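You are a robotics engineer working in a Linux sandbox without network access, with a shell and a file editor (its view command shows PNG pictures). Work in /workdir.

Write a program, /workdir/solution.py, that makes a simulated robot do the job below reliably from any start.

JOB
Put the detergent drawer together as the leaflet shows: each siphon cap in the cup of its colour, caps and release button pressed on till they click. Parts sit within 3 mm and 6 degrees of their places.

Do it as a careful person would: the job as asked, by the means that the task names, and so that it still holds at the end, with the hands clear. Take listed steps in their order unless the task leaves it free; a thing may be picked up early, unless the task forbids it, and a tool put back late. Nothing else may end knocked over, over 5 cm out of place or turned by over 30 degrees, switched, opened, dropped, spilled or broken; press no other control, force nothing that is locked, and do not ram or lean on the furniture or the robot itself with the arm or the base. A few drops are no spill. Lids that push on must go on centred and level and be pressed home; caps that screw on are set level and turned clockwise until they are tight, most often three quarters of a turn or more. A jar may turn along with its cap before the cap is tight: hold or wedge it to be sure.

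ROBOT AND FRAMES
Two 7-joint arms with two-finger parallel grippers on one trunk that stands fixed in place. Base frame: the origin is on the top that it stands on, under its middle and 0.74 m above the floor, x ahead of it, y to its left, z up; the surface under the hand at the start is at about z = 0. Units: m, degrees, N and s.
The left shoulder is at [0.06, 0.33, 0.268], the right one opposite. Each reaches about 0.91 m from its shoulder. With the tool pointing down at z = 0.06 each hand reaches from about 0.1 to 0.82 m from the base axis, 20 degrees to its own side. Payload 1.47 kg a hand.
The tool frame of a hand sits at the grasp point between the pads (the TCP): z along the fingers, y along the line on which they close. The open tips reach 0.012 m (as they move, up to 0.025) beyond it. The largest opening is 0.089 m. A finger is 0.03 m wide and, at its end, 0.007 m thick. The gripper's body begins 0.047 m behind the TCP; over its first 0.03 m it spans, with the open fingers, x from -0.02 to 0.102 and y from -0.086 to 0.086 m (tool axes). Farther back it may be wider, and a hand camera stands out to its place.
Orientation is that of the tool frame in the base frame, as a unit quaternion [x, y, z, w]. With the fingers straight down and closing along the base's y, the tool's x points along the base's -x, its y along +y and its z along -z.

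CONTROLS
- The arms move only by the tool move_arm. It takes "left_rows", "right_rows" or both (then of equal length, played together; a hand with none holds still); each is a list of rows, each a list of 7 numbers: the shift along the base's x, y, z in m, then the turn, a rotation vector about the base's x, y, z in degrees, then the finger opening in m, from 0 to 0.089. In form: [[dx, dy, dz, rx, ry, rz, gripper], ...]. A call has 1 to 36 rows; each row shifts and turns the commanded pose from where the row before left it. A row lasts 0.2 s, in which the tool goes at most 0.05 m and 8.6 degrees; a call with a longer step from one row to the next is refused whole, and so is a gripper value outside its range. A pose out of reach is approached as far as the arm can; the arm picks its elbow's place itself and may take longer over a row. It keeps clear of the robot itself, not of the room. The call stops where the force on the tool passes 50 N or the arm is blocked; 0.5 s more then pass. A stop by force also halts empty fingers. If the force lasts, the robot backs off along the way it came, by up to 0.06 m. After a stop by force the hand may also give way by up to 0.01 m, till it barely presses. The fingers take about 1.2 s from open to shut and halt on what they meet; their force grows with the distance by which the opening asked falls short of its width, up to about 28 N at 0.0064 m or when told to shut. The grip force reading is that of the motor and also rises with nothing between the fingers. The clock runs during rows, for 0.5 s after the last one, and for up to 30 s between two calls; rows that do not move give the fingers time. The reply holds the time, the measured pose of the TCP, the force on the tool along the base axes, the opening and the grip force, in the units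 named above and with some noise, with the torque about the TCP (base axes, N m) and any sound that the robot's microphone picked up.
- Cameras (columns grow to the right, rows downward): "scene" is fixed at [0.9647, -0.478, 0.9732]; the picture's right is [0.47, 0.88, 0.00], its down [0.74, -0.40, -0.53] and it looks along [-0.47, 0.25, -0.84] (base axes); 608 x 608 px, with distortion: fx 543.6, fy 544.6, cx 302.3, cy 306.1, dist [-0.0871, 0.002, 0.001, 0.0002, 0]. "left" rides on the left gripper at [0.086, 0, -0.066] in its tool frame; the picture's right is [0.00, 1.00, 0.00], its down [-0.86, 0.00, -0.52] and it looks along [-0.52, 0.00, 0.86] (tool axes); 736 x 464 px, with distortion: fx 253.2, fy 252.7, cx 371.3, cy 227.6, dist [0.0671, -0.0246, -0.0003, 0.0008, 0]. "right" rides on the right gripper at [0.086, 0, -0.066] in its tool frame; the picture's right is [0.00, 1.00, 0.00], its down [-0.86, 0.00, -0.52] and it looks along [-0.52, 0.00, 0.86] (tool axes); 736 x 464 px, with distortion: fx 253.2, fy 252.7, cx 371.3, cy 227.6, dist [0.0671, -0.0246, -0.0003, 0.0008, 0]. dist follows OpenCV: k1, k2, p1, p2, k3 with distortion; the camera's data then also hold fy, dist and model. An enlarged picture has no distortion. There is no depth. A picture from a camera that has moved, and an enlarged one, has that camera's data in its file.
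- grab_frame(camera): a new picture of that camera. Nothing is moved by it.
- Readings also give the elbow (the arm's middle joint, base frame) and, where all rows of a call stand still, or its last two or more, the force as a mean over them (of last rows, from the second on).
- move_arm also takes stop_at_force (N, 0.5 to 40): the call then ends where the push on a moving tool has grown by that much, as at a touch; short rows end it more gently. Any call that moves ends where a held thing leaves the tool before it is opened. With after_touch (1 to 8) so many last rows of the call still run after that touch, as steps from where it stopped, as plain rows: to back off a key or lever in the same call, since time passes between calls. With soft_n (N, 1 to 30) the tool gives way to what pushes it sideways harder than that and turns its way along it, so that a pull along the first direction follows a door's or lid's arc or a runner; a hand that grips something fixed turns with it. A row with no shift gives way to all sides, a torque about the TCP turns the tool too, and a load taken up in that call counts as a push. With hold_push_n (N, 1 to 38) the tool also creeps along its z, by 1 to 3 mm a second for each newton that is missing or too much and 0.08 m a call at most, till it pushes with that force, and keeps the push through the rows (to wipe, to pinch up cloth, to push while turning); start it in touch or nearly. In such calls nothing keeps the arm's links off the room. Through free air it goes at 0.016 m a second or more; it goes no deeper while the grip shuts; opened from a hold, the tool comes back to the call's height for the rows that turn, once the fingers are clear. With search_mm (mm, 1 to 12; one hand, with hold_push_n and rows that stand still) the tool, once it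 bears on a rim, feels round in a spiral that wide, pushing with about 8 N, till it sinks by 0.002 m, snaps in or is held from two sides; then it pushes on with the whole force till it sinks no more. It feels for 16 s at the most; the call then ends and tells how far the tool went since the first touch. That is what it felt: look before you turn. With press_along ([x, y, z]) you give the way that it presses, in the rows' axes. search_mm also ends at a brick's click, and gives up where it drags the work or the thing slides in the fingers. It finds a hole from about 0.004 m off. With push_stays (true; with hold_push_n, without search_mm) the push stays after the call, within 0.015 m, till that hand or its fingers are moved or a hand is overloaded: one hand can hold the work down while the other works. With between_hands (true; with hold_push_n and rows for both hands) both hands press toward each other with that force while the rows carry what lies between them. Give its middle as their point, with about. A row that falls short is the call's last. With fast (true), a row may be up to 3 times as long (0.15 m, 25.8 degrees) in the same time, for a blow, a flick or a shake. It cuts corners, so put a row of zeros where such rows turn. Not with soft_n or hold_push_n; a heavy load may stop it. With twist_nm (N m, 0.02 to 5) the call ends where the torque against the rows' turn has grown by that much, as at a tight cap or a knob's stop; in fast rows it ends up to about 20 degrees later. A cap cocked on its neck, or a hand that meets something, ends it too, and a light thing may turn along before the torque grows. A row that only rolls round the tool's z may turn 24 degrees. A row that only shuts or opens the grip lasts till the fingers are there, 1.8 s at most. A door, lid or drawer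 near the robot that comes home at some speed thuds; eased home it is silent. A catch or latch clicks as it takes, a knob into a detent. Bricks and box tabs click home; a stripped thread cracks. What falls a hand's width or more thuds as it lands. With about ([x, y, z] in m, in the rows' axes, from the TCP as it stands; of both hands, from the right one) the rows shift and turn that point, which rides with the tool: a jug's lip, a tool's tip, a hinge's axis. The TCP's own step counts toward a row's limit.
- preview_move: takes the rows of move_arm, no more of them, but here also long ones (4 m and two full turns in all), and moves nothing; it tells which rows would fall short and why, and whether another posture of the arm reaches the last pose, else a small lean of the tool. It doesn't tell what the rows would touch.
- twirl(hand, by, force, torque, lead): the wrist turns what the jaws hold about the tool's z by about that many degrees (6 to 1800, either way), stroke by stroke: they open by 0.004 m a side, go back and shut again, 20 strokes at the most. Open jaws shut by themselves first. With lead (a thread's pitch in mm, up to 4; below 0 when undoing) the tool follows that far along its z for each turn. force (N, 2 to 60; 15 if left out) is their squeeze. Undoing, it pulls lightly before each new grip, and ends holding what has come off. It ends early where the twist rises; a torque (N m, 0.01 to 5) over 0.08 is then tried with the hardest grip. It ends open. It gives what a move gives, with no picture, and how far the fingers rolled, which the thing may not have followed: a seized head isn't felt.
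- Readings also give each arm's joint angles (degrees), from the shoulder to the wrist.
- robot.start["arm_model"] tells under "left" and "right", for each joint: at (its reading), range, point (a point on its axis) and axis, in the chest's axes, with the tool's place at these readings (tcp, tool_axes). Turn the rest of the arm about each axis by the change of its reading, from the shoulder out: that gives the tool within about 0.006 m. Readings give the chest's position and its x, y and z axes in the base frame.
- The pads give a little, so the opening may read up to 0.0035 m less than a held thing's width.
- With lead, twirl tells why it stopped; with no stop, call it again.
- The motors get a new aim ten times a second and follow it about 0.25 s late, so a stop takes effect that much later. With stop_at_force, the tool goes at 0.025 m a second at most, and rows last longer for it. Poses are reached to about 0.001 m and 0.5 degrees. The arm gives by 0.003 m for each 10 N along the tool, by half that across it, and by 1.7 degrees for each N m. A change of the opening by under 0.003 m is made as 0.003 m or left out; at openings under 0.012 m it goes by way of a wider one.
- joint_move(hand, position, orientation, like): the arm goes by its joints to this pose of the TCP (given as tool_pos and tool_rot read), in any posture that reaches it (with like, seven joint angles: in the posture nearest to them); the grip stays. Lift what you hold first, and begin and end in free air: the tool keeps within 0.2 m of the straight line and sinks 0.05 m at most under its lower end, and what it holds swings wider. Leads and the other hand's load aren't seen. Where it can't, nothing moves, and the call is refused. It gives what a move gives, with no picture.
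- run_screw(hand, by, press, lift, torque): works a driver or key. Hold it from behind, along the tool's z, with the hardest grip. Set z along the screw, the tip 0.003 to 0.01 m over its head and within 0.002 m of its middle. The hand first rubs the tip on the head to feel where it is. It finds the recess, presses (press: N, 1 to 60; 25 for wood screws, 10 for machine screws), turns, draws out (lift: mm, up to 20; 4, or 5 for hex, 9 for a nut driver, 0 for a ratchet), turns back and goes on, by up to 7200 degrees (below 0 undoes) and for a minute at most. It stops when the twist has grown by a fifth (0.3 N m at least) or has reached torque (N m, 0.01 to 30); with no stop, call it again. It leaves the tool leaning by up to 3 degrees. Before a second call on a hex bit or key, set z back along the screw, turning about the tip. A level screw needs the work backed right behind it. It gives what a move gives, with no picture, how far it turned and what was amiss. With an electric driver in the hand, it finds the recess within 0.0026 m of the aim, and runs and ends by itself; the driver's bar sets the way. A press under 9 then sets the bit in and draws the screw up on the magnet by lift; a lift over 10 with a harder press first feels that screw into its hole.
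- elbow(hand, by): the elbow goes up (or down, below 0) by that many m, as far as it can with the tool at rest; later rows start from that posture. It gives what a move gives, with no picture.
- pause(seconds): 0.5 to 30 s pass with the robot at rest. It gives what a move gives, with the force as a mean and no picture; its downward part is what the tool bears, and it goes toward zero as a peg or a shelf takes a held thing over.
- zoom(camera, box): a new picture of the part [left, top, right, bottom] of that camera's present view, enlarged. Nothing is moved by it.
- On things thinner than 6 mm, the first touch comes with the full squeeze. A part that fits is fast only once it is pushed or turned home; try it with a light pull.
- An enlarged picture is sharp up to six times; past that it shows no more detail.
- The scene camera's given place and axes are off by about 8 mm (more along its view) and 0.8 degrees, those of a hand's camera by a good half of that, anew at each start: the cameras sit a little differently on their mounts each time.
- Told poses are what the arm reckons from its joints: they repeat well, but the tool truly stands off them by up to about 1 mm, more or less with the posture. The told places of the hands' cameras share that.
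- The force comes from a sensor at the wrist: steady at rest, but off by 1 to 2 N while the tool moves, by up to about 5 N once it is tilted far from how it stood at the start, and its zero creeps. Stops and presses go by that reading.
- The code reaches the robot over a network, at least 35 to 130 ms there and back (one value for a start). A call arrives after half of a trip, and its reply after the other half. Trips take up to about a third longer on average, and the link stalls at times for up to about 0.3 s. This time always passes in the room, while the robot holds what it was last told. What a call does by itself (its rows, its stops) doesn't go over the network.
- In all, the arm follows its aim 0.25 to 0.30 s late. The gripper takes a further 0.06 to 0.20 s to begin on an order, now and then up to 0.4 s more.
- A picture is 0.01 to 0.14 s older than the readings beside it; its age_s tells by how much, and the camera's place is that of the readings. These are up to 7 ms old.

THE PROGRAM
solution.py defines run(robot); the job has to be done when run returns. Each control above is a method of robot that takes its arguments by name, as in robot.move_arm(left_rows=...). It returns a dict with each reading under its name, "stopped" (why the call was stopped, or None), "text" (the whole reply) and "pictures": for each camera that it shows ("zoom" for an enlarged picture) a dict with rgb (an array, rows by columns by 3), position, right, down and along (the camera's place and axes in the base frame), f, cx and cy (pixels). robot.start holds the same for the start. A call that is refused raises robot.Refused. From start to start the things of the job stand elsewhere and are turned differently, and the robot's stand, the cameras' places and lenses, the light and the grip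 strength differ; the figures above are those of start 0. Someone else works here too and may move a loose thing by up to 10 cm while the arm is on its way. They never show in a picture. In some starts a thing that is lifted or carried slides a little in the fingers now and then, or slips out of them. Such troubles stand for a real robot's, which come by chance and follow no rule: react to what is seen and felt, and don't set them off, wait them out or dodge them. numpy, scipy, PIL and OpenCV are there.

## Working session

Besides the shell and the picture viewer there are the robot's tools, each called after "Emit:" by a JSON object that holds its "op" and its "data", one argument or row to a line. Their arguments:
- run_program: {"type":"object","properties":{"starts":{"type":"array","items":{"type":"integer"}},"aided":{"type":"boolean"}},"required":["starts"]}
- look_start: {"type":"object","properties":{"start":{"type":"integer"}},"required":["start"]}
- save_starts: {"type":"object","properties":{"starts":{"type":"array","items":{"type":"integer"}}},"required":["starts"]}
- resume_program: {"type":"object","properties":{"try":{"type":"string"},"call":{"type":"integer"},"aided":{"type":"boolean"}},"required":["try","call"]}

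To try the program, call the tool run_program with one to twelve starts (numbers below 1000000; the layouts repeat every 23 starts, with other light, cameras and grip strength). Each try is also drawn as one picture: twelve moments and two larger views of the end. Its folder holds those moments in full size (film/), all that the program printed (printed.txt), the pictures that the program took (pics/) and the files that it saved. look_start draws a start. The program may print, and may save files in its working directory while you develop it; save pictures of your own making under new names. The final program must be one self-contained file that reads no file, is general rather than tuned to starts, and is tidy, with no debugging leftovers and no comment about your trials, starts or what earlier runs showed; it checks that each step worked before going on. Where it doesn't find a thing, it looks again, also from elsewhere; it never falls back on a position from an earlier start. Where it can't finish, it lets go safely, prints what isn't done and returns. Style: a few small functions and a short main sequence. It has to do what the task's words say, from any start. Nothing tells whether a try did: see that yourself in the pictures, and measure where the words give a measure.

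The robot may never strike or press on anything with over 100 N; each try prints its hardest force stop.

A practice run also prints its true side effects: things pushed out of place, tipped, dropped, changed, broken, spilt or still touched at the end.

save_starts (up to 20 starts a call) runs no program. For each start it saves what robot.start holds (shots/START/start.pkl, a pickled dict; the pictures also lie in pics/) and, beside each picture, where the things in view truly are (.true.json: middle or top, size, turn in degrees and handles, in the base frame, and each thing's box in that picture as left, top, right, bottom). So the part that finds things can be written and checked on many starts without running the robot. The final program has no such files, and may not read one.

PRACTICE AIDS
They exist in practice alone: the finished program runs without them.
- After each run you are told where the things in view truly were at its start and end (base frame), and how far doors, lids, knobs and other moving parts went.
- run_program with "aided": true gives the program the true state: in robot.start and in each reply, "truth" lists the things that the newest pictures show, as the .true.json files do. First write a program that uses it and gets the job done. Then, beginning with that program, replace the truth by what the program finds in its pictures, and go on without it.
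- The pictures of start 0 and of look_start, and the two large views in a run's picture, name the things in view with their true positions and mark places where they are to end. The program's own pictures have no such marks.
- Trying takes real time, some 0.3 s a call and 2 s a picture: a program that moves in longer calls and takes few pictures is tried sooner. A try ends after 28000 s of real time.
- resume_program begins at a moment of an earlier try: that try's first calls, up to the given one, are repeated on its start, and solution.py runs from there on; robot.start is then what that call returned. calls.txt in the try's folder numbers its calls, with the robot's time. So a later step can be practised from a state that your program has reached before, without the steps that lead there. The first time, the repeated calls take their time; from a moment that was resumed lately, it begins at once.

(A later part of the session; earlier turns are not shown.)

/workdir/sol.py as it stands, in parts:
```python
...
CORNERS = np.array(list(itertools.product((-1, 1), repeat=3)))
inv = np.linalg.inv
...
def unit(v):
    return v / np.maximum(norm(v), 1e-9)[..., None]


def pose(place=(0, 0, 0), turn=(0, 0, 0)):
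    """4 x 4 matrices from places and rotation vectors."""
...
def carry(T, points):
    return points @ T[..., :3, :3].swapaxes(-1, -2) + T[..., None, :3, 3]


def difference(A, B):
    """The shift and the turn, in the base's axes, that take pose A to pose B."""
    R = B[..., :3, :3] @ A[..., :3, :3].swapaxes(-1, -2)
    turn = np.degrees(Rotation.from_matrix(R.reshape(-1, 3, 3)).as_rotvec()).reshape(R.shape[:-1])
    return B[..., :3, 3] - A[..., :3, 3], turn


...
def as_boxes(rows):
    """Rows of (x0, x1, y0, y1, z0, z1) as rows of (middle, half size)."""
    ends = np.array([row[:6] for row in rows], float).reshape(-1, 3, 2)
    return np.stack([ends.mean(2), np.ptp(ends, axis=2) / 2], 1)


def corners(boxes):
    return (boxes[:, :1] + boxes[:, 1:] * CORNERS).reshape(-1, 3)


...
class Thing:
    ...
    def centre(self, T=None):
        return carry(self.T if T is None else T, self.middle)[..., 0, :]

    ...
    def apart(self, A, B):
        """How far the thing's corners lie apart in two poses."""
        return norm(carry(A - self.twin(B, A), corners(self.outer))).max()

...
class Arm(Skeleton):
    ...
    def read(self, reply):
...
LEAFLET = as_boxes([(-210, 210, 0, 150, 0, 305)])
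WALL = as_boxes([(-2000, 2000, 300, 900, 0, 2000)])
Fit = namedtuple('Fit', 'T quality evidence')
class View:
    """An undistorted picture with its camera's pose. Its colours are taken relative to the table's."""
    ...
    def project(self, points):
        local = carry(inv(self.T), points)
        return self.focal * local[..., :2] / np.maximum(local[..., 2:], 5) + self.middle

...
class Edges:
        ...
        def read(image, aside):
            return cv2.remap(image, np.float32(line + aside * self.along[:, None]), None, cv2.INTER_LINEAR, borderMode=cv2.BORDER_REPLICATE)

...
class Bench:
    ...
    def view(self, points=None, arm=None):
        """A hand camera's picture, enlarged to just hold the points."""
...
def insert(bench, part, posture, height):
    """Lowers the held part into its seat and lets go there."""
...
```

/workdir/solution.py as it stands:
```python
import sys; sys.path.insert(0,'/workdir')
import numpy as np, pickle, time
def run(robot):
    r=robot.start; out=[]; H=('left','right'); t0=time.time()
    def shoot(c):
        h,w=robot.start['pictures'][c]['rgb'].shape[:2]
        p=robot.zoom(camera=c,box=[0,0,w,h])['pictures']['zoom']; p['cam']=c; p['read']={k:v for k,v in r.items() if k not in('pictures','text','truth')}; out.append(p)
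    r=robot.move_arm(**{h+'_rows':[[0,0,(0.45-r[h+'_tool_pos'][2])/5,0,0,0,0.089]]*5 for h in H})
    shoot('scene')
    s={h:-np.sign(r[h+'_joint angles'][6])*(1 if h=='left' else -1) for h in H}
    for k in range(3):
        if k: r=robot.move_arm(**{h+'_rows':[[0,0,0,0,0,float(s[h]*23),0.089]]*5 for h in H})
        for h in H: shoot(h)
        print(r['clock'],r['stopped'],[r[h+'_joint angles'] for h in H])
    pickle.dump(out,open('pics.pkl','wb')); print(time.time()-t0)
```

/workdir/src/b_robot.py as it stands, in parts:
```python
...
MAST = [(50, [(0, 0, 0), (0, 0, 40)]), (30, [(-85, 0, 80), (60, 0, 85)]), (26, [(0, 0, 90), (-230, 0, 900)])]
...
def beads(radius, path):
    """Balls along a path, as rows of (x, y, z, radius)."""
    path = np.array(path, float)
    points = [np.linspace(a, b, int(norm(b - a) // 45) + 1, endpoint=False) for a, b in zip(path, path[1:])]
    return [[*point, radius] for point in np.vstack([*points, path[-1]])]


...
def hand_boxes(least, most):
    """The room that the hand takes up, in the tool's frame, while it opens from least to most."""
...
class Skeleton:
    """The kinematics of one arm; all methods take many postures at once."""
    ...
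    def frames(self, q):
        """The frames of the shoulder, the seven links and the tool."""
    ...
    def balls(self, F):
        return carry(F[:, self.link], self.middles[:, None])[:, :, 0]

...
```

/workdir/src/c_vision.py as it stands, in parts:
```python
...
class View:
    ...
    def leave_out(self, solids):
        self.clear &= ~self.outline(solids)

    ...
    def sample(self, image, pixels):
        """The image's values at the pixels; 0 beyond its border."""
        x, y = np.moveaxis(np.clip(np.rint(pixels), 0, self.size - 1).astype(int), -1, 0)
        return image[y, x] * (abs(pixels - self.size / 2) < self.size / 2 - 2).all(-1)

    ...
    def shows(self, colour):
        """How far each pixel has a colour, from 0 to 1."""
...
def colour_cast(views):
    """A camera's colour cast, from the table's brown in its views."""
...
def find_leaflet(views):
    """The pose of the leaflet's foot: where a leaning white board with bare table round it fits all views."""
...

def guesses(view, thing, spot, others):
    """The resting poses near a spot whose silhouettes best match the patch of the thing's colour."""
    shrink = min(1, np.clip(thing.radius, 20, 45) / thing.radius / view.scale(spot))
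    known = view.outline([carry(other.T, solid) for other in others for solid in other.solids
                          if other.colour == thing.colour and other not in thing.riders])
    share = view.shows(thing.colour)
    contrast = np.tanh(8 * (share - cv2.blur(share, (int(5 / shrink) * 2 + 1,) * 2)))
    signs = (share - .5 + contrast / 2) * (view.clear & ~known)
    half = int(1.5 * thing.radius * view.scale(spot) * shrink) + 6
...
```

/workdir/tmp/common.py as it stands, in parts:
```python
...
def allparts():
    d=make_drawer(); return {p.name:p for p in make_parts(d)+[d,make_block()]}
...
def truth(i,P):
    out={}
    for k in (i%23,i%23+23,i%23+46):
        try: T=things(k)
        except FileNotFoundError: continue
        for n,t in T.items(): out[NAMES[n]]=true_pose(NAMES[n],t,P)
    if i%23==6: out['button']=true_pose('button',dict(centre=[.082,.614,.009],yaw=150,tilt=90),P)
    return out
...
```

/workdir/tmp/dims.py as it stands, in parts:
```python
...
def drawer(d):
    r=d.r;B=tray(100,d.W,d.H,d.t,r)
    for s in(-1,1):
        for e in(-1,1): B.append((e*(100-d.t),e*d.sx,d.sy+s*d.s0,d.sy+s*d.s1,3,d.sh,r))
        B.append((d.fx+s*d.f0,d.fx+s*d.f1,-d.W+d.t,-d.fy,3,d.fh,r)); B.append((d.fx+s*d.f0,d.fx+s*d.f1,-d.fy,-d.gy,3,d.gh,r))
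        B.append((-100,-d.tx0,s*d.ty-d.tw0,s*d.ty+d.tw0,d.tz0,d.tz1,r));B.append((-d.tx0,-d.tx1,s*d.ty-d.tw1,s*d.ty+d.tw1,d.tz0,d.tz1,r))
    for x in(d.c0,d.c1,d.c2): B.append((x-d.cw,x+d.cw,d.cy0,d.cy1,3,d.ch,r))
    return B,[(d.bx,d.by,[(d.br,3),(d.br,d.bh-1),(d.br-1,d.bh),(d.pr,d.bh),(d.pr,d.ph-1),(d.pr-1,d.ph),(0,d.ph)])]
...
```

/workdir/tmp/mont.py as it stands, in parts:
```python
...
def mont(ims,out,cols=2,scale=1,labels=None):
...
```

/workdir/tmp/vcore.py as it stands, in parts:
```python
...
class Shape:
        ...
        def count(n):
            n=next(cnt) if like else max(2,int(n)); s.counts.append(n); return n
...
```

```bash
cd /workdir && sed -i 's/WALL = as_boxes(\[(-2000, 2000, 300,/WALL = as_boxes([(-2000, 2000, 340,/' src/c_vision.py && cat > src/tail.py <<'EOF'


# ================================================================ DEV
import pickle, sys, os, traceback, re
np.set_printoptions(precision=1, suppress=True, linewidth=220)
_LOG = open('log.txt', 'w'); _S = dict(call=0, clock=0, pic=0, truth={}, views={}, fits=[], bench=None)
def log(*a): print(f"[{_S['call']:4d} {_S['clock']:6.1f}]", *a, file=_LOG, flush=True)
_print = print
def print(*a): log('PRINT', *a); _print(f"[{_S['call']}]", *a)
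_NAMES = {'detergent drawer':'drawer','drawer divider':'divider','liquid flap':'flap','softener cup':'blue cup','bleach cup':'green cup','cup cover':'cover','drawer front':'front','blue siphon cap':'blue cap','green siphon cap':'green cap','release button':'button','leaflet':'leaflet','slotted block':'block'}
class _Proxy:
    def __init__(s, r): s.r, s.start, s.Refused = r, r.start, r.Refused
    def __getattr__(s, name):
        def call(**k):
            _S['call'] += 1
            try: out = getattr(s.r, name)(**k)
            except s.Refused as e:
                log(name, 'REFUSED', e); raise
            _S['clock'] = out.get('clock', _S['clock'])
            if name in ('zoom', 'grab_frame'):
                _S['pic'] += 1
                _S['truth'] = {}
                tr = out.get('truth') or []
                for t in (tr.get('things', []) if isinstance(tr, dict) else tr): _S['truth'][_NAMES.get(t['name'], t['name'])] = t
                log(' zoom', k['camera'], 'pic', _S['pic'], np.round(k['box']).astype(int))
            elif name != 'preview_move':
                h = k.get('hand') or ('left' if 'left_rows' in k else 'right')
                what = ''
                if name == 'move_arm':
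                    rows = np.array(k[h + '_rows']); what = f"n{len(rows)} d{rows[:, :3].sum(0) * 1000} r{rows[:, 3:6].sum(0)} o{rows[-1, 6] * 1000:.1f} " + ' '.join(f'{a}={b}' for a, b in k.items() if 'rows' not in a)
                else: what = f"dq{abs(np.array(out[h + '_joint angles']) - k['like']).max():.1f} q{np.round(out[h + '_joint angles']).astype(int)}" if 'like' in k else str(k)
                extra = [l for l in out['text'].split('\n') if l.strip() and not re.match(r'\s*(clock|left_|right_|chest)', l)]
                log(' ' + name, h[0], what, '-> p', np.array(out[h + '_tool_pos']) * 1000, 'F', np.array(out[h + '_wrist_force']), f"w{out[h + '_gripper_width'] * 1000:.1f} g{out[h + '_grip_force']}", ' / '.join(extra)[:330])
            return out
        return call
_vinit = View.__init__
def _v(s, picture, *a):
    _vinit(s, picture, *a); s.n = _S['pic']; s.call = _S['call']; s.truth = _S['truth']
View.__init__ = _v
_fit = fit
def fit(view, thing, T, spread, others=(), axes=np.eye(3)):
    out = _fit(view, thing, T, spread, others, axes)
    if view.n not in _S['views']: _S['views'][view.n] = dict(T=view.T, told=view.told, f=view.focal, mid=view.middle, cast=view.cast, clear=np.packbits(view.clear), size=view.size, call=view.call, truth=view.truth)
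    _S['fits'].append(dict(pic=view.n, name=thing.name, T0=T, spread=spread, axes=axes, others={o.name: o.T for o in others}, own=thing.T, riders=[r.name for r in thing.riders], out=tuple(out), rec=_S.get('rec')))
    if not _S.get('rec'): _say('fit', view, thing, out, T)
    return out
def _say(tag, view, thing, out, T=None):
    t = view.truth.get(thing.name); s = ''
    if T is not None: d = difference(T, out.T); s += f' d{thing.centre(out.T) - thing.centre(T)} r{d[1]}'
    if t: s += f" ERR{thing.centre(out.T) - 1000 * np.array(t['centre'])} yaw{t['yaw']} tilt{t['tilt']}"
    log(f'   {tag} {thing.name} q{out.quality:.2f} e{out.evidence:.0f} c{thing.centre(out.T)} yaw{np.degrees(np.arctan2(out.T[1, 0], out.T[0, 0])):.1f} z{np.round(out.T[:3, 2], 2).tolist()}' + s)
_rec = recognise
def recognise(view, thing, *a):
    _S['rec'] = True
    try: out = _rec(view, thing, *a)
    finally: _S['rec'] = False
    if out: _say('rec', view, thing, out[0]); log('      rivals', [(round(float(f.evidence)), round(float(thing.apart(f.T, out[0].T)))) for f in out[1:6] if np.isfinite(f.evidence)])
    else: log('   rec', thing.name, 'nothing')
    return out
def _wrap(owner, name):
    f = owner[name] if isinstance(owner, dict) else getattr(owner, name)
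    def g(*a, **k):
        log(name.upper(), *[x.name if isinstance(x, Thing) else [t.name for t in x] if isinstance(x, list) and x and isinstance(x[0], Thing) else np.round(x, 1) for x in a if isinstance(x, (Thing, int, float)) or isinstance(x, np.ndarray) and x.size <= 3 or isinstance(x, list) and x and isinstance(x[0], Thing)])
        if name == 'fit_part':
            b = a[0]; r = b.robot; ov = b.overview; b.robot = b.arm.robot = b.idle.robot = None; b.overview = []
            pickle.dump(dict(bench=_state(b), part=a[1].name), open(f"state_{_S['call']}.pkl", 'wb')); b.robot = b.arm.robot = b.idle.robot = r; b.overview = ov
        out = f(*a, **k)
        if name == 'calibrate': log('  mount', *[np.round(v, 2).tolist() for v in difference(np.eye(4), a[0].arm.mount)], a[0].drawer.T[:3, 3])
        if name in ('misfit', 'press'): log('  ->', out)
        if name == 'place_leaflet': log('  ->', a[0].leaflet[:3, 3], np.degrees(np.arctan2(a[0].leaflet[1, 0], a[0].leaflet[0, 0])))
        return out
    owner.__setitem__(name, g) if isinstance(owner, dict) else setattr(owner, name, g)
def _state(b):
    simple = lambda o: {k: v for k, v in vars(o).items() if k in ('T', 'known', 'bias', 'mount', 'cast', 'opening', 'room', 'lens', 'leaflet', 'top', 'spread', 'scene_box')}
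    return dict(side=b.arm.side, bench=simple(b), arm=simple(b.arm), idle=simple(b.idle), things={t.name: (simple(t), [r.name for r in t.riders]) for t in b.things})
for _n in ('survey', 'park', 'calibrate', 'identify', 'look_round', 'look', 'face', 'place_leaflet'):
    if hasattr(Bench, _n): _wrap(Bench, _n)
for _n in ('approach', 'pick_up', 'set_down', 'line_up', 'insert', 'press', 'misfit', 'fit_part', 'recover'):
    if _n in globals(): _wrap(globals(), _n)
_run = run
def run(robot):
    try:
        if os.path.exists('/workdir/tmp/resume.py'): exec(open('/workdir/tmp/resume.py').read(), globals()); _resume(_Proxy(robot))
        else: _run(_Proxy(robot))
    except Exception: log(traceback.format_exc()); _print(traceback.format_exc()[-600:])
    finally: pickle.dump(dict(views=_S['views'], fits=_S['fits']), open('fits.pkl', 'wb')); _print('clock', _S['clock'], 'calls', _S['call'], 'pics', _S['pic'])
EOF
cat > build.sh <<'EOF'
#!/bin/sh
cd /workdir; cat src/[a-z]_*.py > sol.py; cat sol.py src/tail.py > solution.py
EOF
./build.sh; cd tmp; python3 -c "
import sys; sys.path.insert(0,'..'); import solution"
```

```text
(no output)
```

Emit:
{"op": "run_program", "data": {
  "starts": [9],
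  "aided": true
}}

```text
start 9: the program crashed; ended at 0 s after 0 calls; force stops 0; side effects: none; picture: runs/011_start9/film.png
truly, at the start (base frame, m): detergent drawer middle [0.332, -0.294, 0.023], turned -43.0 degrees; drawer divider middle [0.637, -0.346, 0.036], turned -45.0 degrees; liquid flap middle [0.606, -0.377, 0.035], turned 45.0 degrees; softener cup middle [0.481, -0.438, 0.016], turned -12.0 degrees; bleach cup middle [0.258, -0.417, 0.016], turned -69.0 degrees; cup cover middle [0.132, -0.193, 0.009], turned -35.0 degrees; drawer front middle [0.155, 0.048, 0.029], turned 53.0 degrees; blue siphon cap middle [0.459, -0.247, 0.008], turned -135.0 degrees; green siphon cap middle [0.342, -0.603, 0.008], turned 89.0 degrees; release button middle [0.201, -0.055, 0.009], turned 42.0 degrees; leaflet middle [0.489, -0.019, 0.133], turned -47.0 degrees; slotted block middle [0.621, -0.361, 0.01], turned -45.0 degrees
truly, at the end (base frame, m): detergent drawer middle [0.332, -0.294, 0.023], turned -43.0 degrees; drawer divider middle [0.637, -0.346, 0.036], turned -45.0 degrees; liquid flap middle [0.606, -0.377, 0.035], turned 45.0 degrees; softener cup middle [0.481, -0.438, 0.016], turned -12.0 degrees; bleach cup middle [0.258, -0.417, 0.016], turned -69.0 degrees; cup cover middle [0.132, -0.193, 0.009], turned -35.0 degrees; drawer front middle [0.155, 0.048, 0.029], turned 53.0 degrees; blue siphon cap middle [0.459, -0.247, 0.008], turned -135.0 degrees; green siphon cap middle [0.342, -0.603, 0.008], turned 89.0 degrees; release button middle [0.201, -0.055, 0.009], turned 42.0 degrees; leaflet middle [0.489, -0.019, 0.133], turned -47.0 degrees; slotted block middle [0.621, -0.361, 0.01], turned -45.0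 degrees
clock 0 calls 0 pics 0
Traceback (most recent call last):
  File "solution.py", line 1487, in run
    else: _run(_Proxy(robot))
          ~~~~^^^^^^^^^^^^^^^
  File "solution.py", line 1398, in run
    bench.take_stock()
    ~~~~~~~~~~~~~~~~^^
  File "solution.py", line 1030, in take_stock
    views = self.survey()
  File "solution.py", line 1466, in g
    log(name.upper(), *[x.name if isinstance(x, Thing) else [t.name for t in x] if isinstance(x, list) and x and isinstance(x[0], Thing) else np.round(x, 1) for x in a if isinstance(x, (Thing, int, float)) or isinstance(x, np.ndarray) and x.size <= 3 or isinstance(x, list) and x and isinstance(x[0], Thing)])
    ~~~^^^^^^^^^^^^^^^^^^^^^^^^^^^^^^^^^^^^^^^^^^^^^^^^^^^^^^^^^^^^^^^^^^^^^^^^^^^^^^^^^^^^^^^^^^^^^^^^^^^^^^^^^^^^^^^^^^^^^^^^^^^^^^^^^^^^^^^^^^^^^^^^^^^^^^^^^^^^^^^^^^^^^^^^^^^^^^^^^^^^^^^^^^^^^^^^^^^^^^^^^^^^^^^^^^^^^^^^^^^^^^^^^^^^^^^^^^^^^^^^^^^^^^^^^^^^^^^^^^^^^^^^^^^^^^^^^^^^^^^^^^^^^^^^^^^^^^^^^^^^^^
  File "solution.py", line 1410, in log
    def log(*a): print(f"[{_S['call']:4d} {_S['clock']:6.1f}]", *a, file=_LOG, flush=True)
                 ~~~~~^^^^^^^^^^^^^^^^^^^^^^^^^^^^^^^^^^^^^^^^^^^^^^^^^^^^^^^^^^^^^^^^^^^^
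TypeError: print() got an unexpected keyword argument 'file'

During handling of the above exception, another exception occurred:

Traceback (most recent call last):
  File "solution.py", line 1488, in run
    except Exception: log(traceback.format_exc()); _print(traceback.format_exc()[-600:])
                      ~~~^^^^^^^^^^^^^^^^^^^^^^^^
  File "solution.py", line 1410, in log
    def log(*a): print(f"[{_S['call']:4d} {_S['clock']:6.1f}]", *a, file=_LOG, flush=True)
                 ~~~~~^^^^^^^^^^^^^^^^^^^^^^^^^^^^^^^^^^^^^^^^^^^^^^^^^^^^^^^^^^^^^^^^^^^^
TypeError: print() got an unexpected keyword argument 'file'
```

```bash
cd /workdir && sed -i 's/^def log(\*a): print(/def log(*a): _print(/' src/tail.py && ./build.sh
```

```text
(no output)
```

Emit:
{"op": "run_program", "data": {
  "starts": [9],
  "aided": true
}}

```text
start 9: the program ran to its end; ended at 14 s after 12 calls; force stops 1, the hardest at 50 N; side effects: none; picture: runs/012_start9/film.png
truly, at the start (base frame, m): detergent drawer middle [0.332, -0.294, 0.023], turned -43.0 degrees; drawer divider middle [0.637, -0.346, 0.036], turned -45.0 degrees; liquid flap middle [0.606, -0.377, 0.035], turned 45.0 degrees; softener cup middle [0.481, -0.438, 0.016], turned -12.0 degrees; bleach cup middle [0.258, -0.417, 0.016], turned -69.0 degrees; cup cover middle [0.132, -0.193, 0.009], turned -35.0 degrees; drawer front middle [0.155, 0.048, 0.029], turned 53.0 degrees; blue siphon cap middle [0.459, -0.247, 0.008], turned -135.0 degrees; green siphon cap middle [0.342, -0.603, 0.008], turned 89.0 degrees; release button middle [0.201, -0.055, 0.009], turned 42.0 degrees; leaflet middle [0.489, -0.019, 0.133], turned -47.0 degrees; slotted block middle [0.621, -0.361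, 0.01], turned -45.0 degrees
truly, at the end (base frame, m): detergent drawer middle [0.332, -0.294, 0.023], turned -43.0 degrees; drawer divider middle [0.637, -0.346, 0.036], turned -45.0 degrees; liquid flap middle [0.606, -0.377, 0.035], turned 45.0 degrees; softener cup middle [0.481, -0.438, 0.016], turned -12.0 degrees; bleach cup middle [0.258, -0.417, 0.016], turned -69.0 degrees; cup cover middle [0.132, -0.193, 0.009], turned -35.0 degrees; drawer front middle [0.155, 0.048, 0.029], turned 53.0 degrees; blue siphon cap middle [0.459, -0.247, 0.008], turned -135.0 degrees; green siphon cap middle [0.342, -0.603, 0.008], turned 89.0 degrees; release button middle [0.201, -0.055, 0.009], turned 42.0 degrees
"solution.py", line 910, in survey
    self.park(np.array(spots))
    ~~~~~~~~~^^^^^^^^^^^^^^^^^
  File "solution.py", line 1470, in g
    out = f(*a, **k)
  File "solution.py", line 925, in park
    idle.travel(postures[cost.argmin()])
    ~~~~~~~~~~~^^^^^^^^^^^^^^^^^^^^^^^^^
  File "solution.py", line 542, in travel
    self.swing(q)
    ~~~~~~~~~~^^^
  File "solution.py", line 530, in swing
    raise Setback(self.stopped)
<run_path>.Setback: stopped (left hand): the force on the tool passed its limit at 50 N (the readings are from after the stop); the commanded pose is now the measured one

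clock 13.7 calls 12 pics 7
```

```bash
cd /workdir && cat runs/012_start9/log.txt | head -30; cat runs/012_start9/calls.txt | cut -c1-300; ls runs/012_start9 runs/012_start9/pics
```

```text
[   0    0.0] SURVEY
[   1    2.2]  move_arm l n5 d[  0.    0.  197.7] r[0. 0. 0.] o89.0  -> p [462.4  -3.5 450. ] F [0.1 0.2 0. ] w88.9 g0.0 left joints allow a turn about the tool's z of: [40.0, -320.0] / right joints allow a turn about the tool's z of: [70.0, -330.0]
[   2    2.2]  zoom left pic 1 [  0   0 736 464]
[   3    2.2]  zoom right pic 2 [  0   0 736 464]
[   4    3.9]  move_arm l n5 d[0. 0. 0.] r[  0.   0. 115.] o89.0  -> p [462.9  -3.5 450.1] F [-0.2 -0.1 -0.1] w88.9 g0.0 left joints allow a turn about the tool's z of: [150.0, -200.0] / right joints allow a turn about the tool's z of: [140.0, -220.0]
[   5    3.9]  zoom left pic 3 [  0   0 736 464]
[   6    3.9]  zoom right pic 4 [  0   0 736 464]
[   7    5.7]  move_arm l n5 d[0. 0. 0.] r[  0.   0. 115.] o89.0  -> p [462.5  -3.7 449.8] F [ 0.1 -0.1 -0.1] w88.9 g0.0 left joints allow a turn about the tool's z of: [270.0, -90.0] / right joints allow a turn about the tool's z of: [300.0, -100.0]
[   8    5.7]  zoom left pic 5 [  0   0 736 464]
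[   9    5.7]  zoom right pic 6 [  0   0 736 464]
[  10    5.7]  zoom scene pic 7 [  0   0 608 608]
[  10    5.7] PLACE_LEAFLET
[  10    5.7]   -> [422.7 -90.6   0. ] -46.55701390926887
[  10    5.7] PARK
[  11   12.3]  joint_move l dq0.8 q[ -6 -28  -3  98   0 136  42] -> p [220.7 360.4 489.4] F [-0.2 -0.9 -0.3] w88.9 g0.1 
[  12   13.7]  joint_move l dq56.4 q[-24 -36  -6 106  -5 127  38] -> p [190.9 438.3 466. ] F [-0.1 -0.9 -0.5] w88.9 g0.1 stops so far: 1, the hardest at 50 N / stopped (left hand): the force on the tool passed its limit at 50 N (the readings are from after the stop); the commanded pose is now the measured one
[  12   13.7] Traceback (most recent call last):
  File "solution.py", line 1487, in run
    else: _run(_Proxy(robot))
          ~~~~^^^^^^^^^^^^^^^
  File "solution.py", line 1398, in run
    bench.take_stock()
    ~~~~~~~~~~~~~~~~^^
  File "solution.py", line 1030, in take_stock
    views = self.survey()
  File "solution.py", line 1470, in g
    out = f(*a, **k)
  File "solution.py", line 910, in survey
    self.park(np.array(spots))
    ~~~~~~~~~^^^^^^^^^^^^^^^^^
1 2.2 s move_arm
2 2.2 s zoom
3 2.3 s zoom
4 3.9 s move_arm
5 4.0 s zoom
6 4.0 s zoom
7 5.7 s move_arm
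8 5.7 s zoom
9 5.8 s zoom
10 6.0 s zoom
11 12.3 s joint_move
12 13.7 s joint_move
runs/012_start9:
calls.txt
film
film.png
fits.pkl
log.txt
pics
printed.txt
solution.py

runs/012_start9/pics:
000_left.json
000_left.png
000_right.json
000_right.png
000_scene.json
000_scene.png
002_zoom.json
002_zoom.png
003_zoom.json
003_zoom.png
005_zoom.json
005_zoom.png
006_zoom.json
006_zoom.png
009_zoom.json
009_zoom.png
010_zoom.json
010_zoom.png
011_zoom.json
011_zoom.png
```

View /workdir/runs/012_start9/film.png

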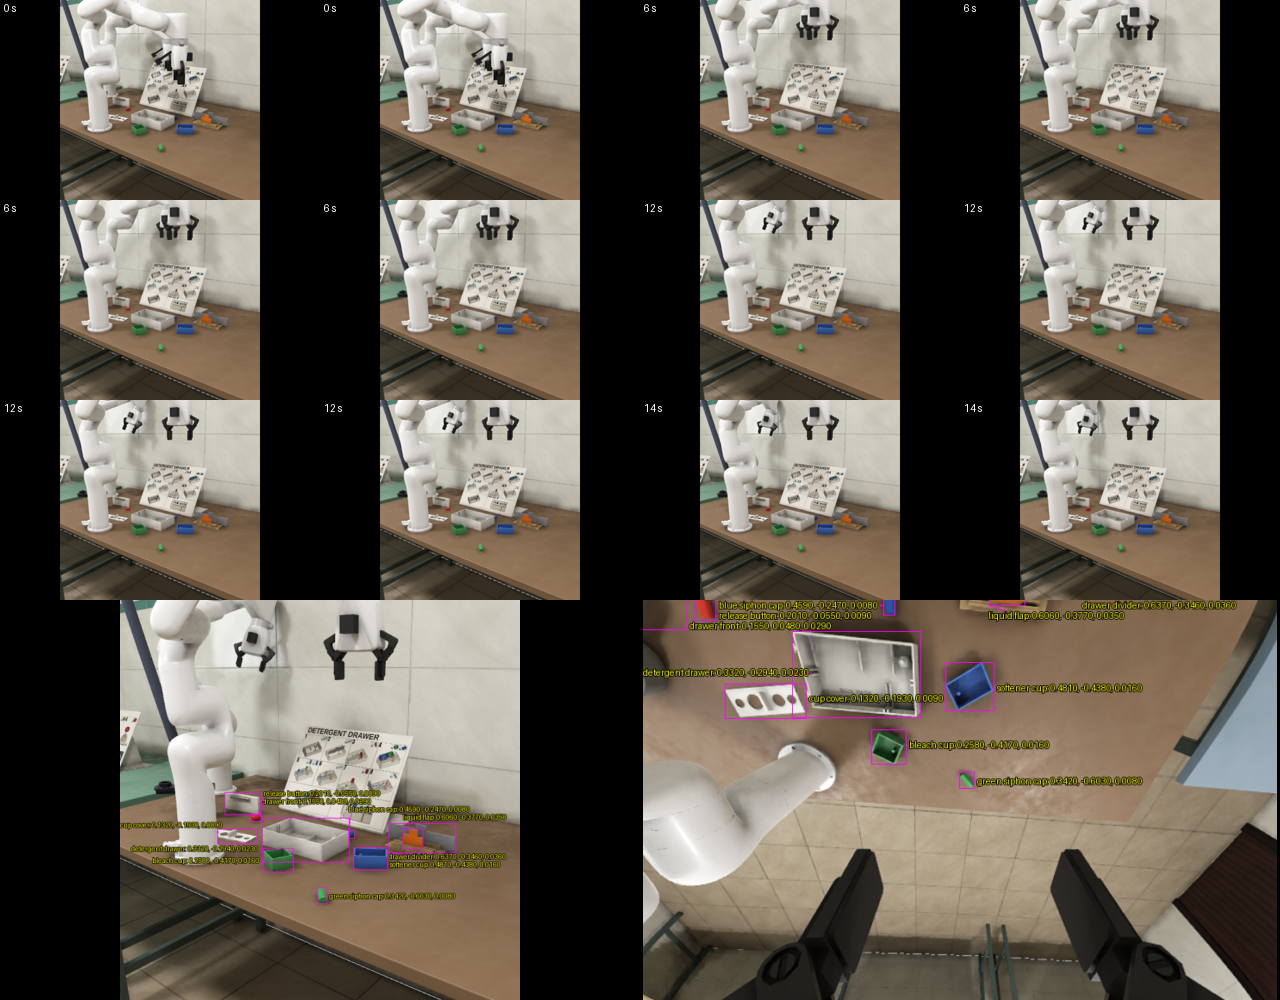

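```bash
cd /workdir && cat > tmp/w1.py <<'EOF'
from common import *
sk=Skeleton('left');F=sk.frames([-24,-36,-6,106,-5,127,38]);L=truth(9,allparts())['leaflet'];print(L[:3,3])
print(carry(inv(L)@F[0,8],corners(hand_boxes(89,89)))[:,1].max(),(carry(inv(L),sk.balls(F)[0])[:,1]+sk.radii).max())
# ortho-rectified view of the table plane behind the leaflet for several surveys
ims=[];lab=[]
for f in sorted(glob.glob('runs/0[01]*/pics.pkl')):
    if f[5:8] not in('009','010'): continue
    i=int(f.split('start')[1].split('/')[0]);L=truth(i,allparts())['leaflet']
    xs,ys=np.meshgrid(np.arange(-800,800,4.),np.arange(500,-700,-4.));P=carry(L,np.c_[xs.ravel(),ys.ravel(),0*xs.ravel()])
    acc=[]
    for p in pickle.load(open(f,'rb')):
        v=View(p,np.eye(4),0);px=v.project(P);ok=(abs(px-v.size/2)<v.size/2-2).all(1)&(carry(inv(v.T),P)[:,2]>30)
        im=cv2.remap(v.rgb,np.float32(px).reshape(*xs.shape,2),None,cv2.INTER_LINEAR);im[~ok.reshape(xs.shape)]=np.nan;acc.append(im)
    im=np.nan_to_num(np.nanmedian(acc,0)).astype('u1')
    for y in(0,200,300): cv2.line(im,(0,(500-y)//4),(30,(500-y)//4),(255,0,0));cv2.line(im,(370,(500-y)//4),(400,(500-y)//4),(255,0,0))
    ims.append(im);lab.append(i)
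mont(ims,'tmp/v.png',4,1,lab)
EOF
python3 tmp/w1.py 2>/dev/null
```

```text
[417.33 -85.84   0.  ]
320.8613108919584 302.00777275244985
```

View /workdir/tmp/v.png

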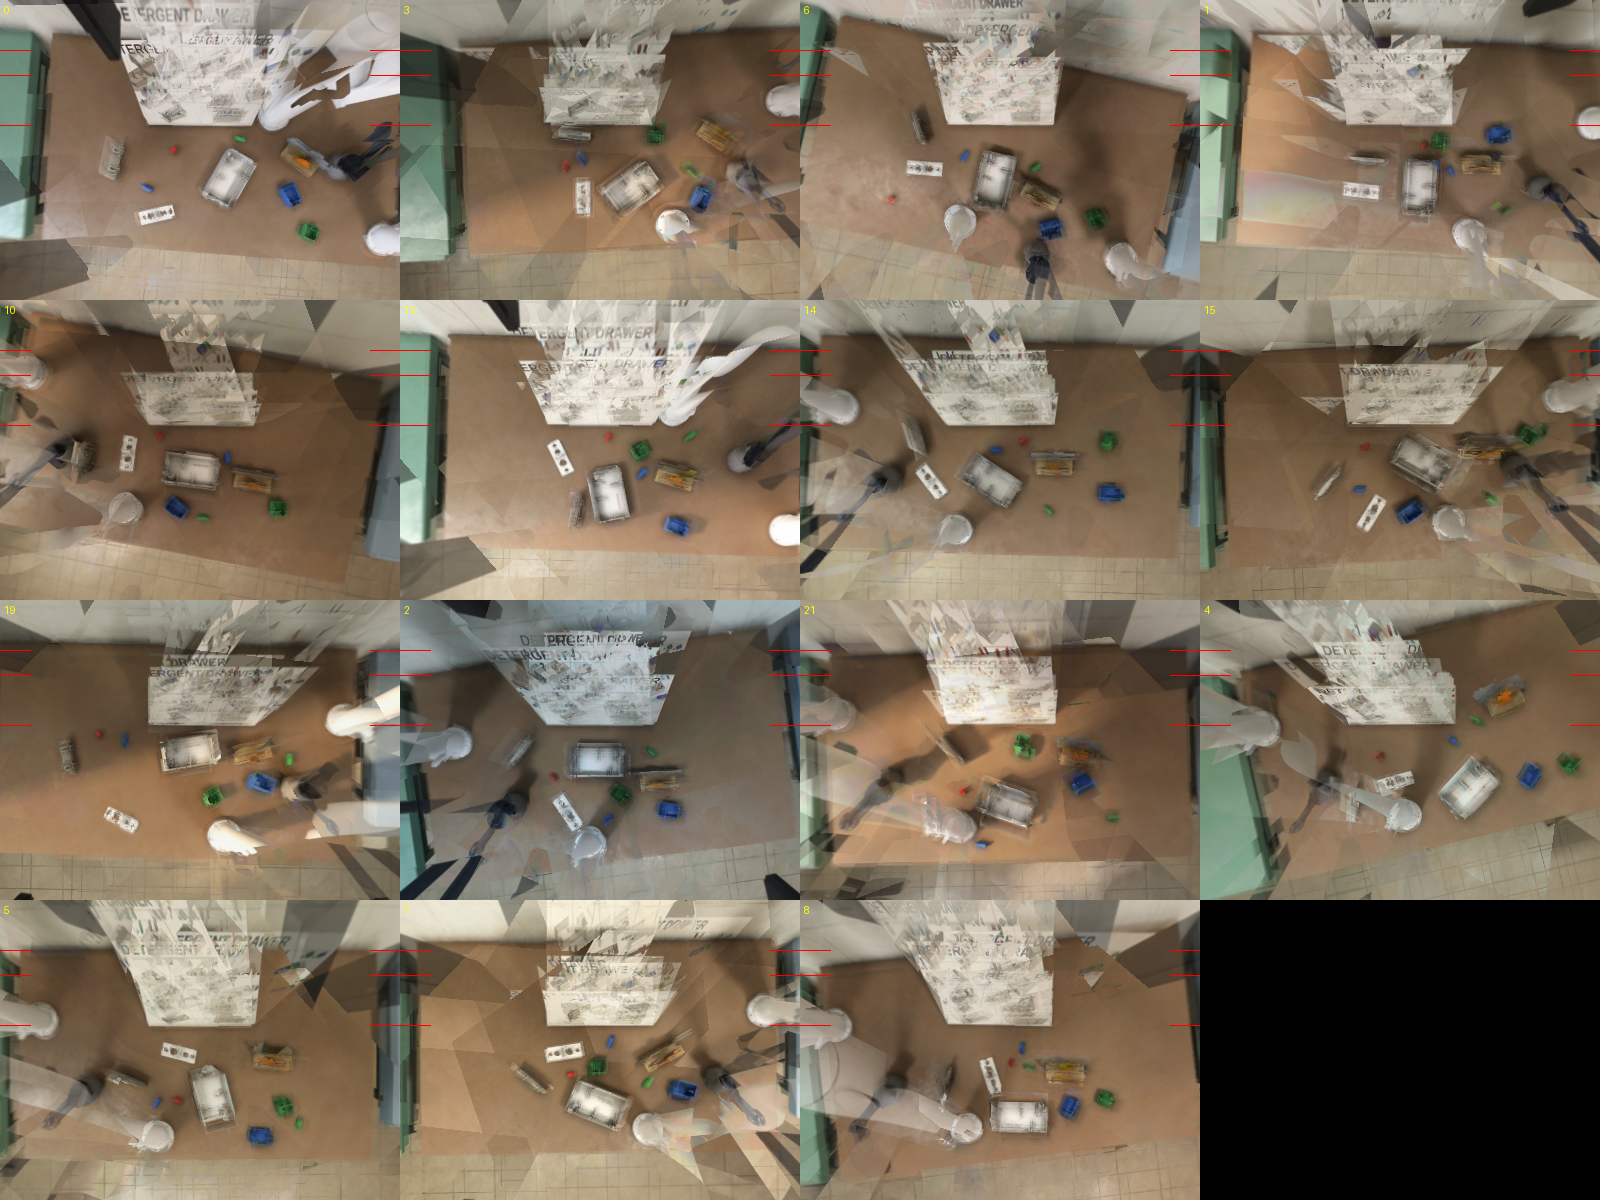

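```bash
cd /workdir && python3 - <<'EOF'
def sub(f,a,b):
    s=open(f).read(); assert s.count(a)==1,(f,a,s.count(a)); open(f,'w').write(s.replace(a,b))
B,C,D,E,F='src/b_robot.py','src/c_vision.py','src/d_scene.py','src/e_plan.py','src/f_job.py'
sub(C,"WALL = as_boxes([(-2000, 2000, 340, 900, 0, 2000)])\n","")
sub(C,'''def guesses(''','''def find_table(views, leaflet):
    """The table's frame, turned about as the leaflet is, and the box of its top in that frame."""
    signs = [(2 * view.shows('table') - 1) * view.clear for view in views]
    along, beside = np.linspace(-1, 1, 31)[:, None], np.array([-45, -25, -10, 10, 25, 45])

    def border(frame, side, span, distances):
        """For each distance, how well the table ends there on one side."""
        turned = frame @ pose(turn=side * Z)
        points = (span * along * X)[:, None] + (distances[:, None, None] + beside)[..., None] * Y
        pixels = [view.project(carry(turned, points)) for view in views]
        return np.clip(sum(view.sample(*pair) for view, *pair in zip(views, signs, pixels)), -2, 2).sum(1) @ -np.sign(beside)

    behind, around = np.arange(150, 600, 8.), np.arange(250, 1100, 8.)
    frames = leaflet @ pose(turn=np.arange(-30, 31)[:, None] * Z)
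    frame = max(frames, key=lambda T: border(T, 0, 650, behind).max())
    back = behind[border(frame, 0, 650, behind).argmax()]
    left, right = (around[border(frame, side, 250, around).argmax()] for side in (90, -90))
    return frame, as_boxes([(-left, right, -around[border(frame, 180, 600, around).argmax()], back, 0, 0)])


def guesses(''')
EOF
./build.sh; cat >> tmp/common.py <<'EOF'
def robot_screens(read,cam=None):
    out=[];ball=unit(np.vstack([CORNERS,np.eye(3),-np.eye(3)]))*1.2
    B=[b for r,p in MAST for b in beads(r,p)]
    for h in('left','right'):
        sk=Skeleton(h);F=sk.frames(read[h+'_joint angles']);B+=list(np.c_[sk.balls(F)[0],sk.radii])
        out+=[carry(F[0,8],corners(b[None]+[[0,0,0],[3,3,3]])) for b in hand_boxes(89,89)[:None if h!=cam else -4]]
    return out+[np.array(b[:3])+(b[3]+6)*ball for b in B]
def survey(f):
    P=pickle.load(open(f,'rb'));V=[]
    for p in P: v=View(p,np.eye(4),0);v.leave_out(robot_screens(p['read'],p['cam']));v.cam=p['cam'];v.pic=p;V.append(v)
    for c in('left','right','scene'):
        k=colour_cast([v for v in V if v.cam==c])
        for v in V:
            if v.cam==c: v.cast=k
    return V
FILES=[f for f in sorted(glob.glob('runs/0[01]*/pics.pkl')) if f[5:8] in('009','010')]
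COL={'table':(120,80,40),'white':(255,255,255),'blue':(0,0,255),'green':(0,200,0),'red':(255,0,0),'orange':(255,140,0)}
def classes(v):
    im=np.zeros(v.rgb.shape,'u1')
    for c,k in COL.items(): im[v.shows(c)>.5]=k
    im[~v.clear]=im[~v.clear]//3+np.array([60,0,60],'u1');return im
EOF
cat > tmp/w2.py <<'EOF'
from common import *
out={}
for f in FILES:
    i=int(f.split('start')[1].split('/')[0]);V=survey(f);L=find_leaflet(V)
    for v in V: v.leave_out([carry(L, np.array([(x, y, z) for x in (-218, 218) for y, z in ((-6, 0), (150, 275), (215, 0))]))])
    t=time.time();T,box=find_table(V,L);out[i]=T,box
    print(i,difference(L,T)[1][2].round(),'size',2*box[0,1],'back',box[0].sum(0)[1],'mid',box[0,0,0],'yaw',difference(np.eye(4),T)[1][2].round(),round(time.time()-t,1))
pickle.dump(out,open('tmp/tables.pkl','wb'))
EOF
python3 tmp/w2.py
```

```text
0 2.0 size [1420.  904.    0.] back 382.0 mid 100.0 yaw 141.0 0.8
3 2.0 size [1452.  848.    0.] back 350.0 mid 164.0 yaw -135.0 0.5
6 -13.0 size [1436.  848.    0.] back 294.0 mid -4.0 yaw -90.0 0.5
1 -5.0 size [1444.  848.    0.] back 350.0 mid 88.0 yaw -135.0 0.5
10 -11.0 size [1428.  840.    0.] back 318.0 mid -32.0 yaw -45.0 0.6
12 -1.0 size [1444.  840.    0.] back 342.0 mid 112.0 yaw 135.0 0.6
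14 -3.0 size [1468.  856.    0.] back 350.0 mid -4.0 yaw -45.0 0.7
15 2.0 size [1460.  864.    0.] back 326.0 mid 24.0 yaw -136.0 0.5
19 0.0 size [1444.  848.    0.] back 318.0 mid -96.0 yaw -134.0 0.6
2 8.0 size [1452.  848.    0.] back 302.0 mid -4.0 yaw -45.0 0.6
21 0.0 size [1436.  848.    0.] back 302.0 mid 20.0 yaw -45.0 0.5
4 12.0 size [1460.  864.    0.] back 358.0 mid 152.0 yaw -46.0 0.5
5 3.0 size [1404.  912.    0.] back 358.0 mid -4.0 yaw -39.0 0.5
7 0.0 size [1436.  840.    0.] back 334.0 mid -20.0 yaw -136.0 0.5
8 9.0 size [1460.  856.    0.] back 318.0 mid 40.0 yaw -45.0 0.5
```

```bash
cd /workdir && python3 - <<'EOF'
s=open('src/c_vision.py').read()
a=s.index('def find_table');b=s.index('def guesses(')
s=s[:a]+'''def find_table(views, leaflet):
    """The table's frame, turned about as the leaflet is, and the box of its top in that frame."""
    signs = [(2 * view.shows('table') - 1) * view.clear for view in views]
    along, beside = np.linspace(-1, 1, 31)[:, None, None] * X, np.array([-45, -25, -10, 10, 25, 45])

    def border(frame, side, span, nearest):
        """How clearly the table ends on one side, and how far off."""
        distances = nearest + np.arange(0, 640, 8)
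        points = carry(frame @ pose(turn=side * Z), span * along + (distances[:, None, None] + beside)[..., None] * Y)
        seen = sum(view.sample(sign, view.project(points)) for view, sign in zip(views, signs))
        scores = np.clip(seen, -2, 2).sum(1) @ -np.sign(beside)
        return scores.max(), distances[scores.argmax()]

    frames = leaflet @ pose(turn=np.arange(-30, 31, 1.5)[:, None] * Z)
    frame = max(frames, key=lambda T: border(T, 0, 650, 150)[0] + border(T, 180, 650, 250)[0])
    left, right, front, back = (border(frame, *side)[1] for side in ((90, 250, 400), (-90, 250, 400), (180, 650, 250), (0, 650, 150)))
    return frame, as_boxes([(-left, right, -front, back, 0, 0)])


'''+s[b:]
open('src/c_vision.py','w').write(s)
EOF
./build.sh; python3 tmp/w2.py
```

```text
0 -5.0 size [1432.  840.    0.] back 334.0 mid 100.0 yaw 134.0 1.1
3 1.0 size [1448.  848.    0.] back 350.0 mid 164.0 yaw -135.0 1.2
6 -14.0 size [1432.  840.    0.] back 294.0 mid -4.0 yaw -91.0 1.2
1 -5.0 size [1448.  840.    0.] back 350.0 mid 84.0 yaw -135.0 1.2
10 -12.0 size [1440.  832.    0.] back 318.0 mid -32.0 yaw -46.0 1.2
12 -1.0 size [1448.  840.    0.] back 342.0 mid 116.0 yaw 135.0 1.2
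14 -3.0 size [1464.  856.    0.] back 350.0 mid -4.0 yaw -45.0 1.1
15 3.0 size [1456.  848.    0.] back 318.0 mid 16.0 yaw -135.0 1.1
19 -2.0 size [1440.  848.    0.] back 318.0 mid -96.0 yaw -136.0 0.8
2 7.0 size [1456.  848.    0.] back 302.0 mid 0.0 yaw -46.0 0.9
21 0.0 size [1440.  848.    0.] back 302.0 mid 24.0 yaw -45.0 0.9
4 14.0 size [1464.  864.    0.] back 358.0 mid 148.0 yaw -44.0 0.8
5 -3.0 size [1416.  832.    0.] back 302.0 mid -20.0 yaw -45.0 0.9
7 0.0 size [1440.  840.    0.] back 334.0 mid -16.0 yaw -136.0 0.8
8 9.0 size [1456.  856.    0.] back 318.0 mid 40.0 yaw -45.0 0.9
```

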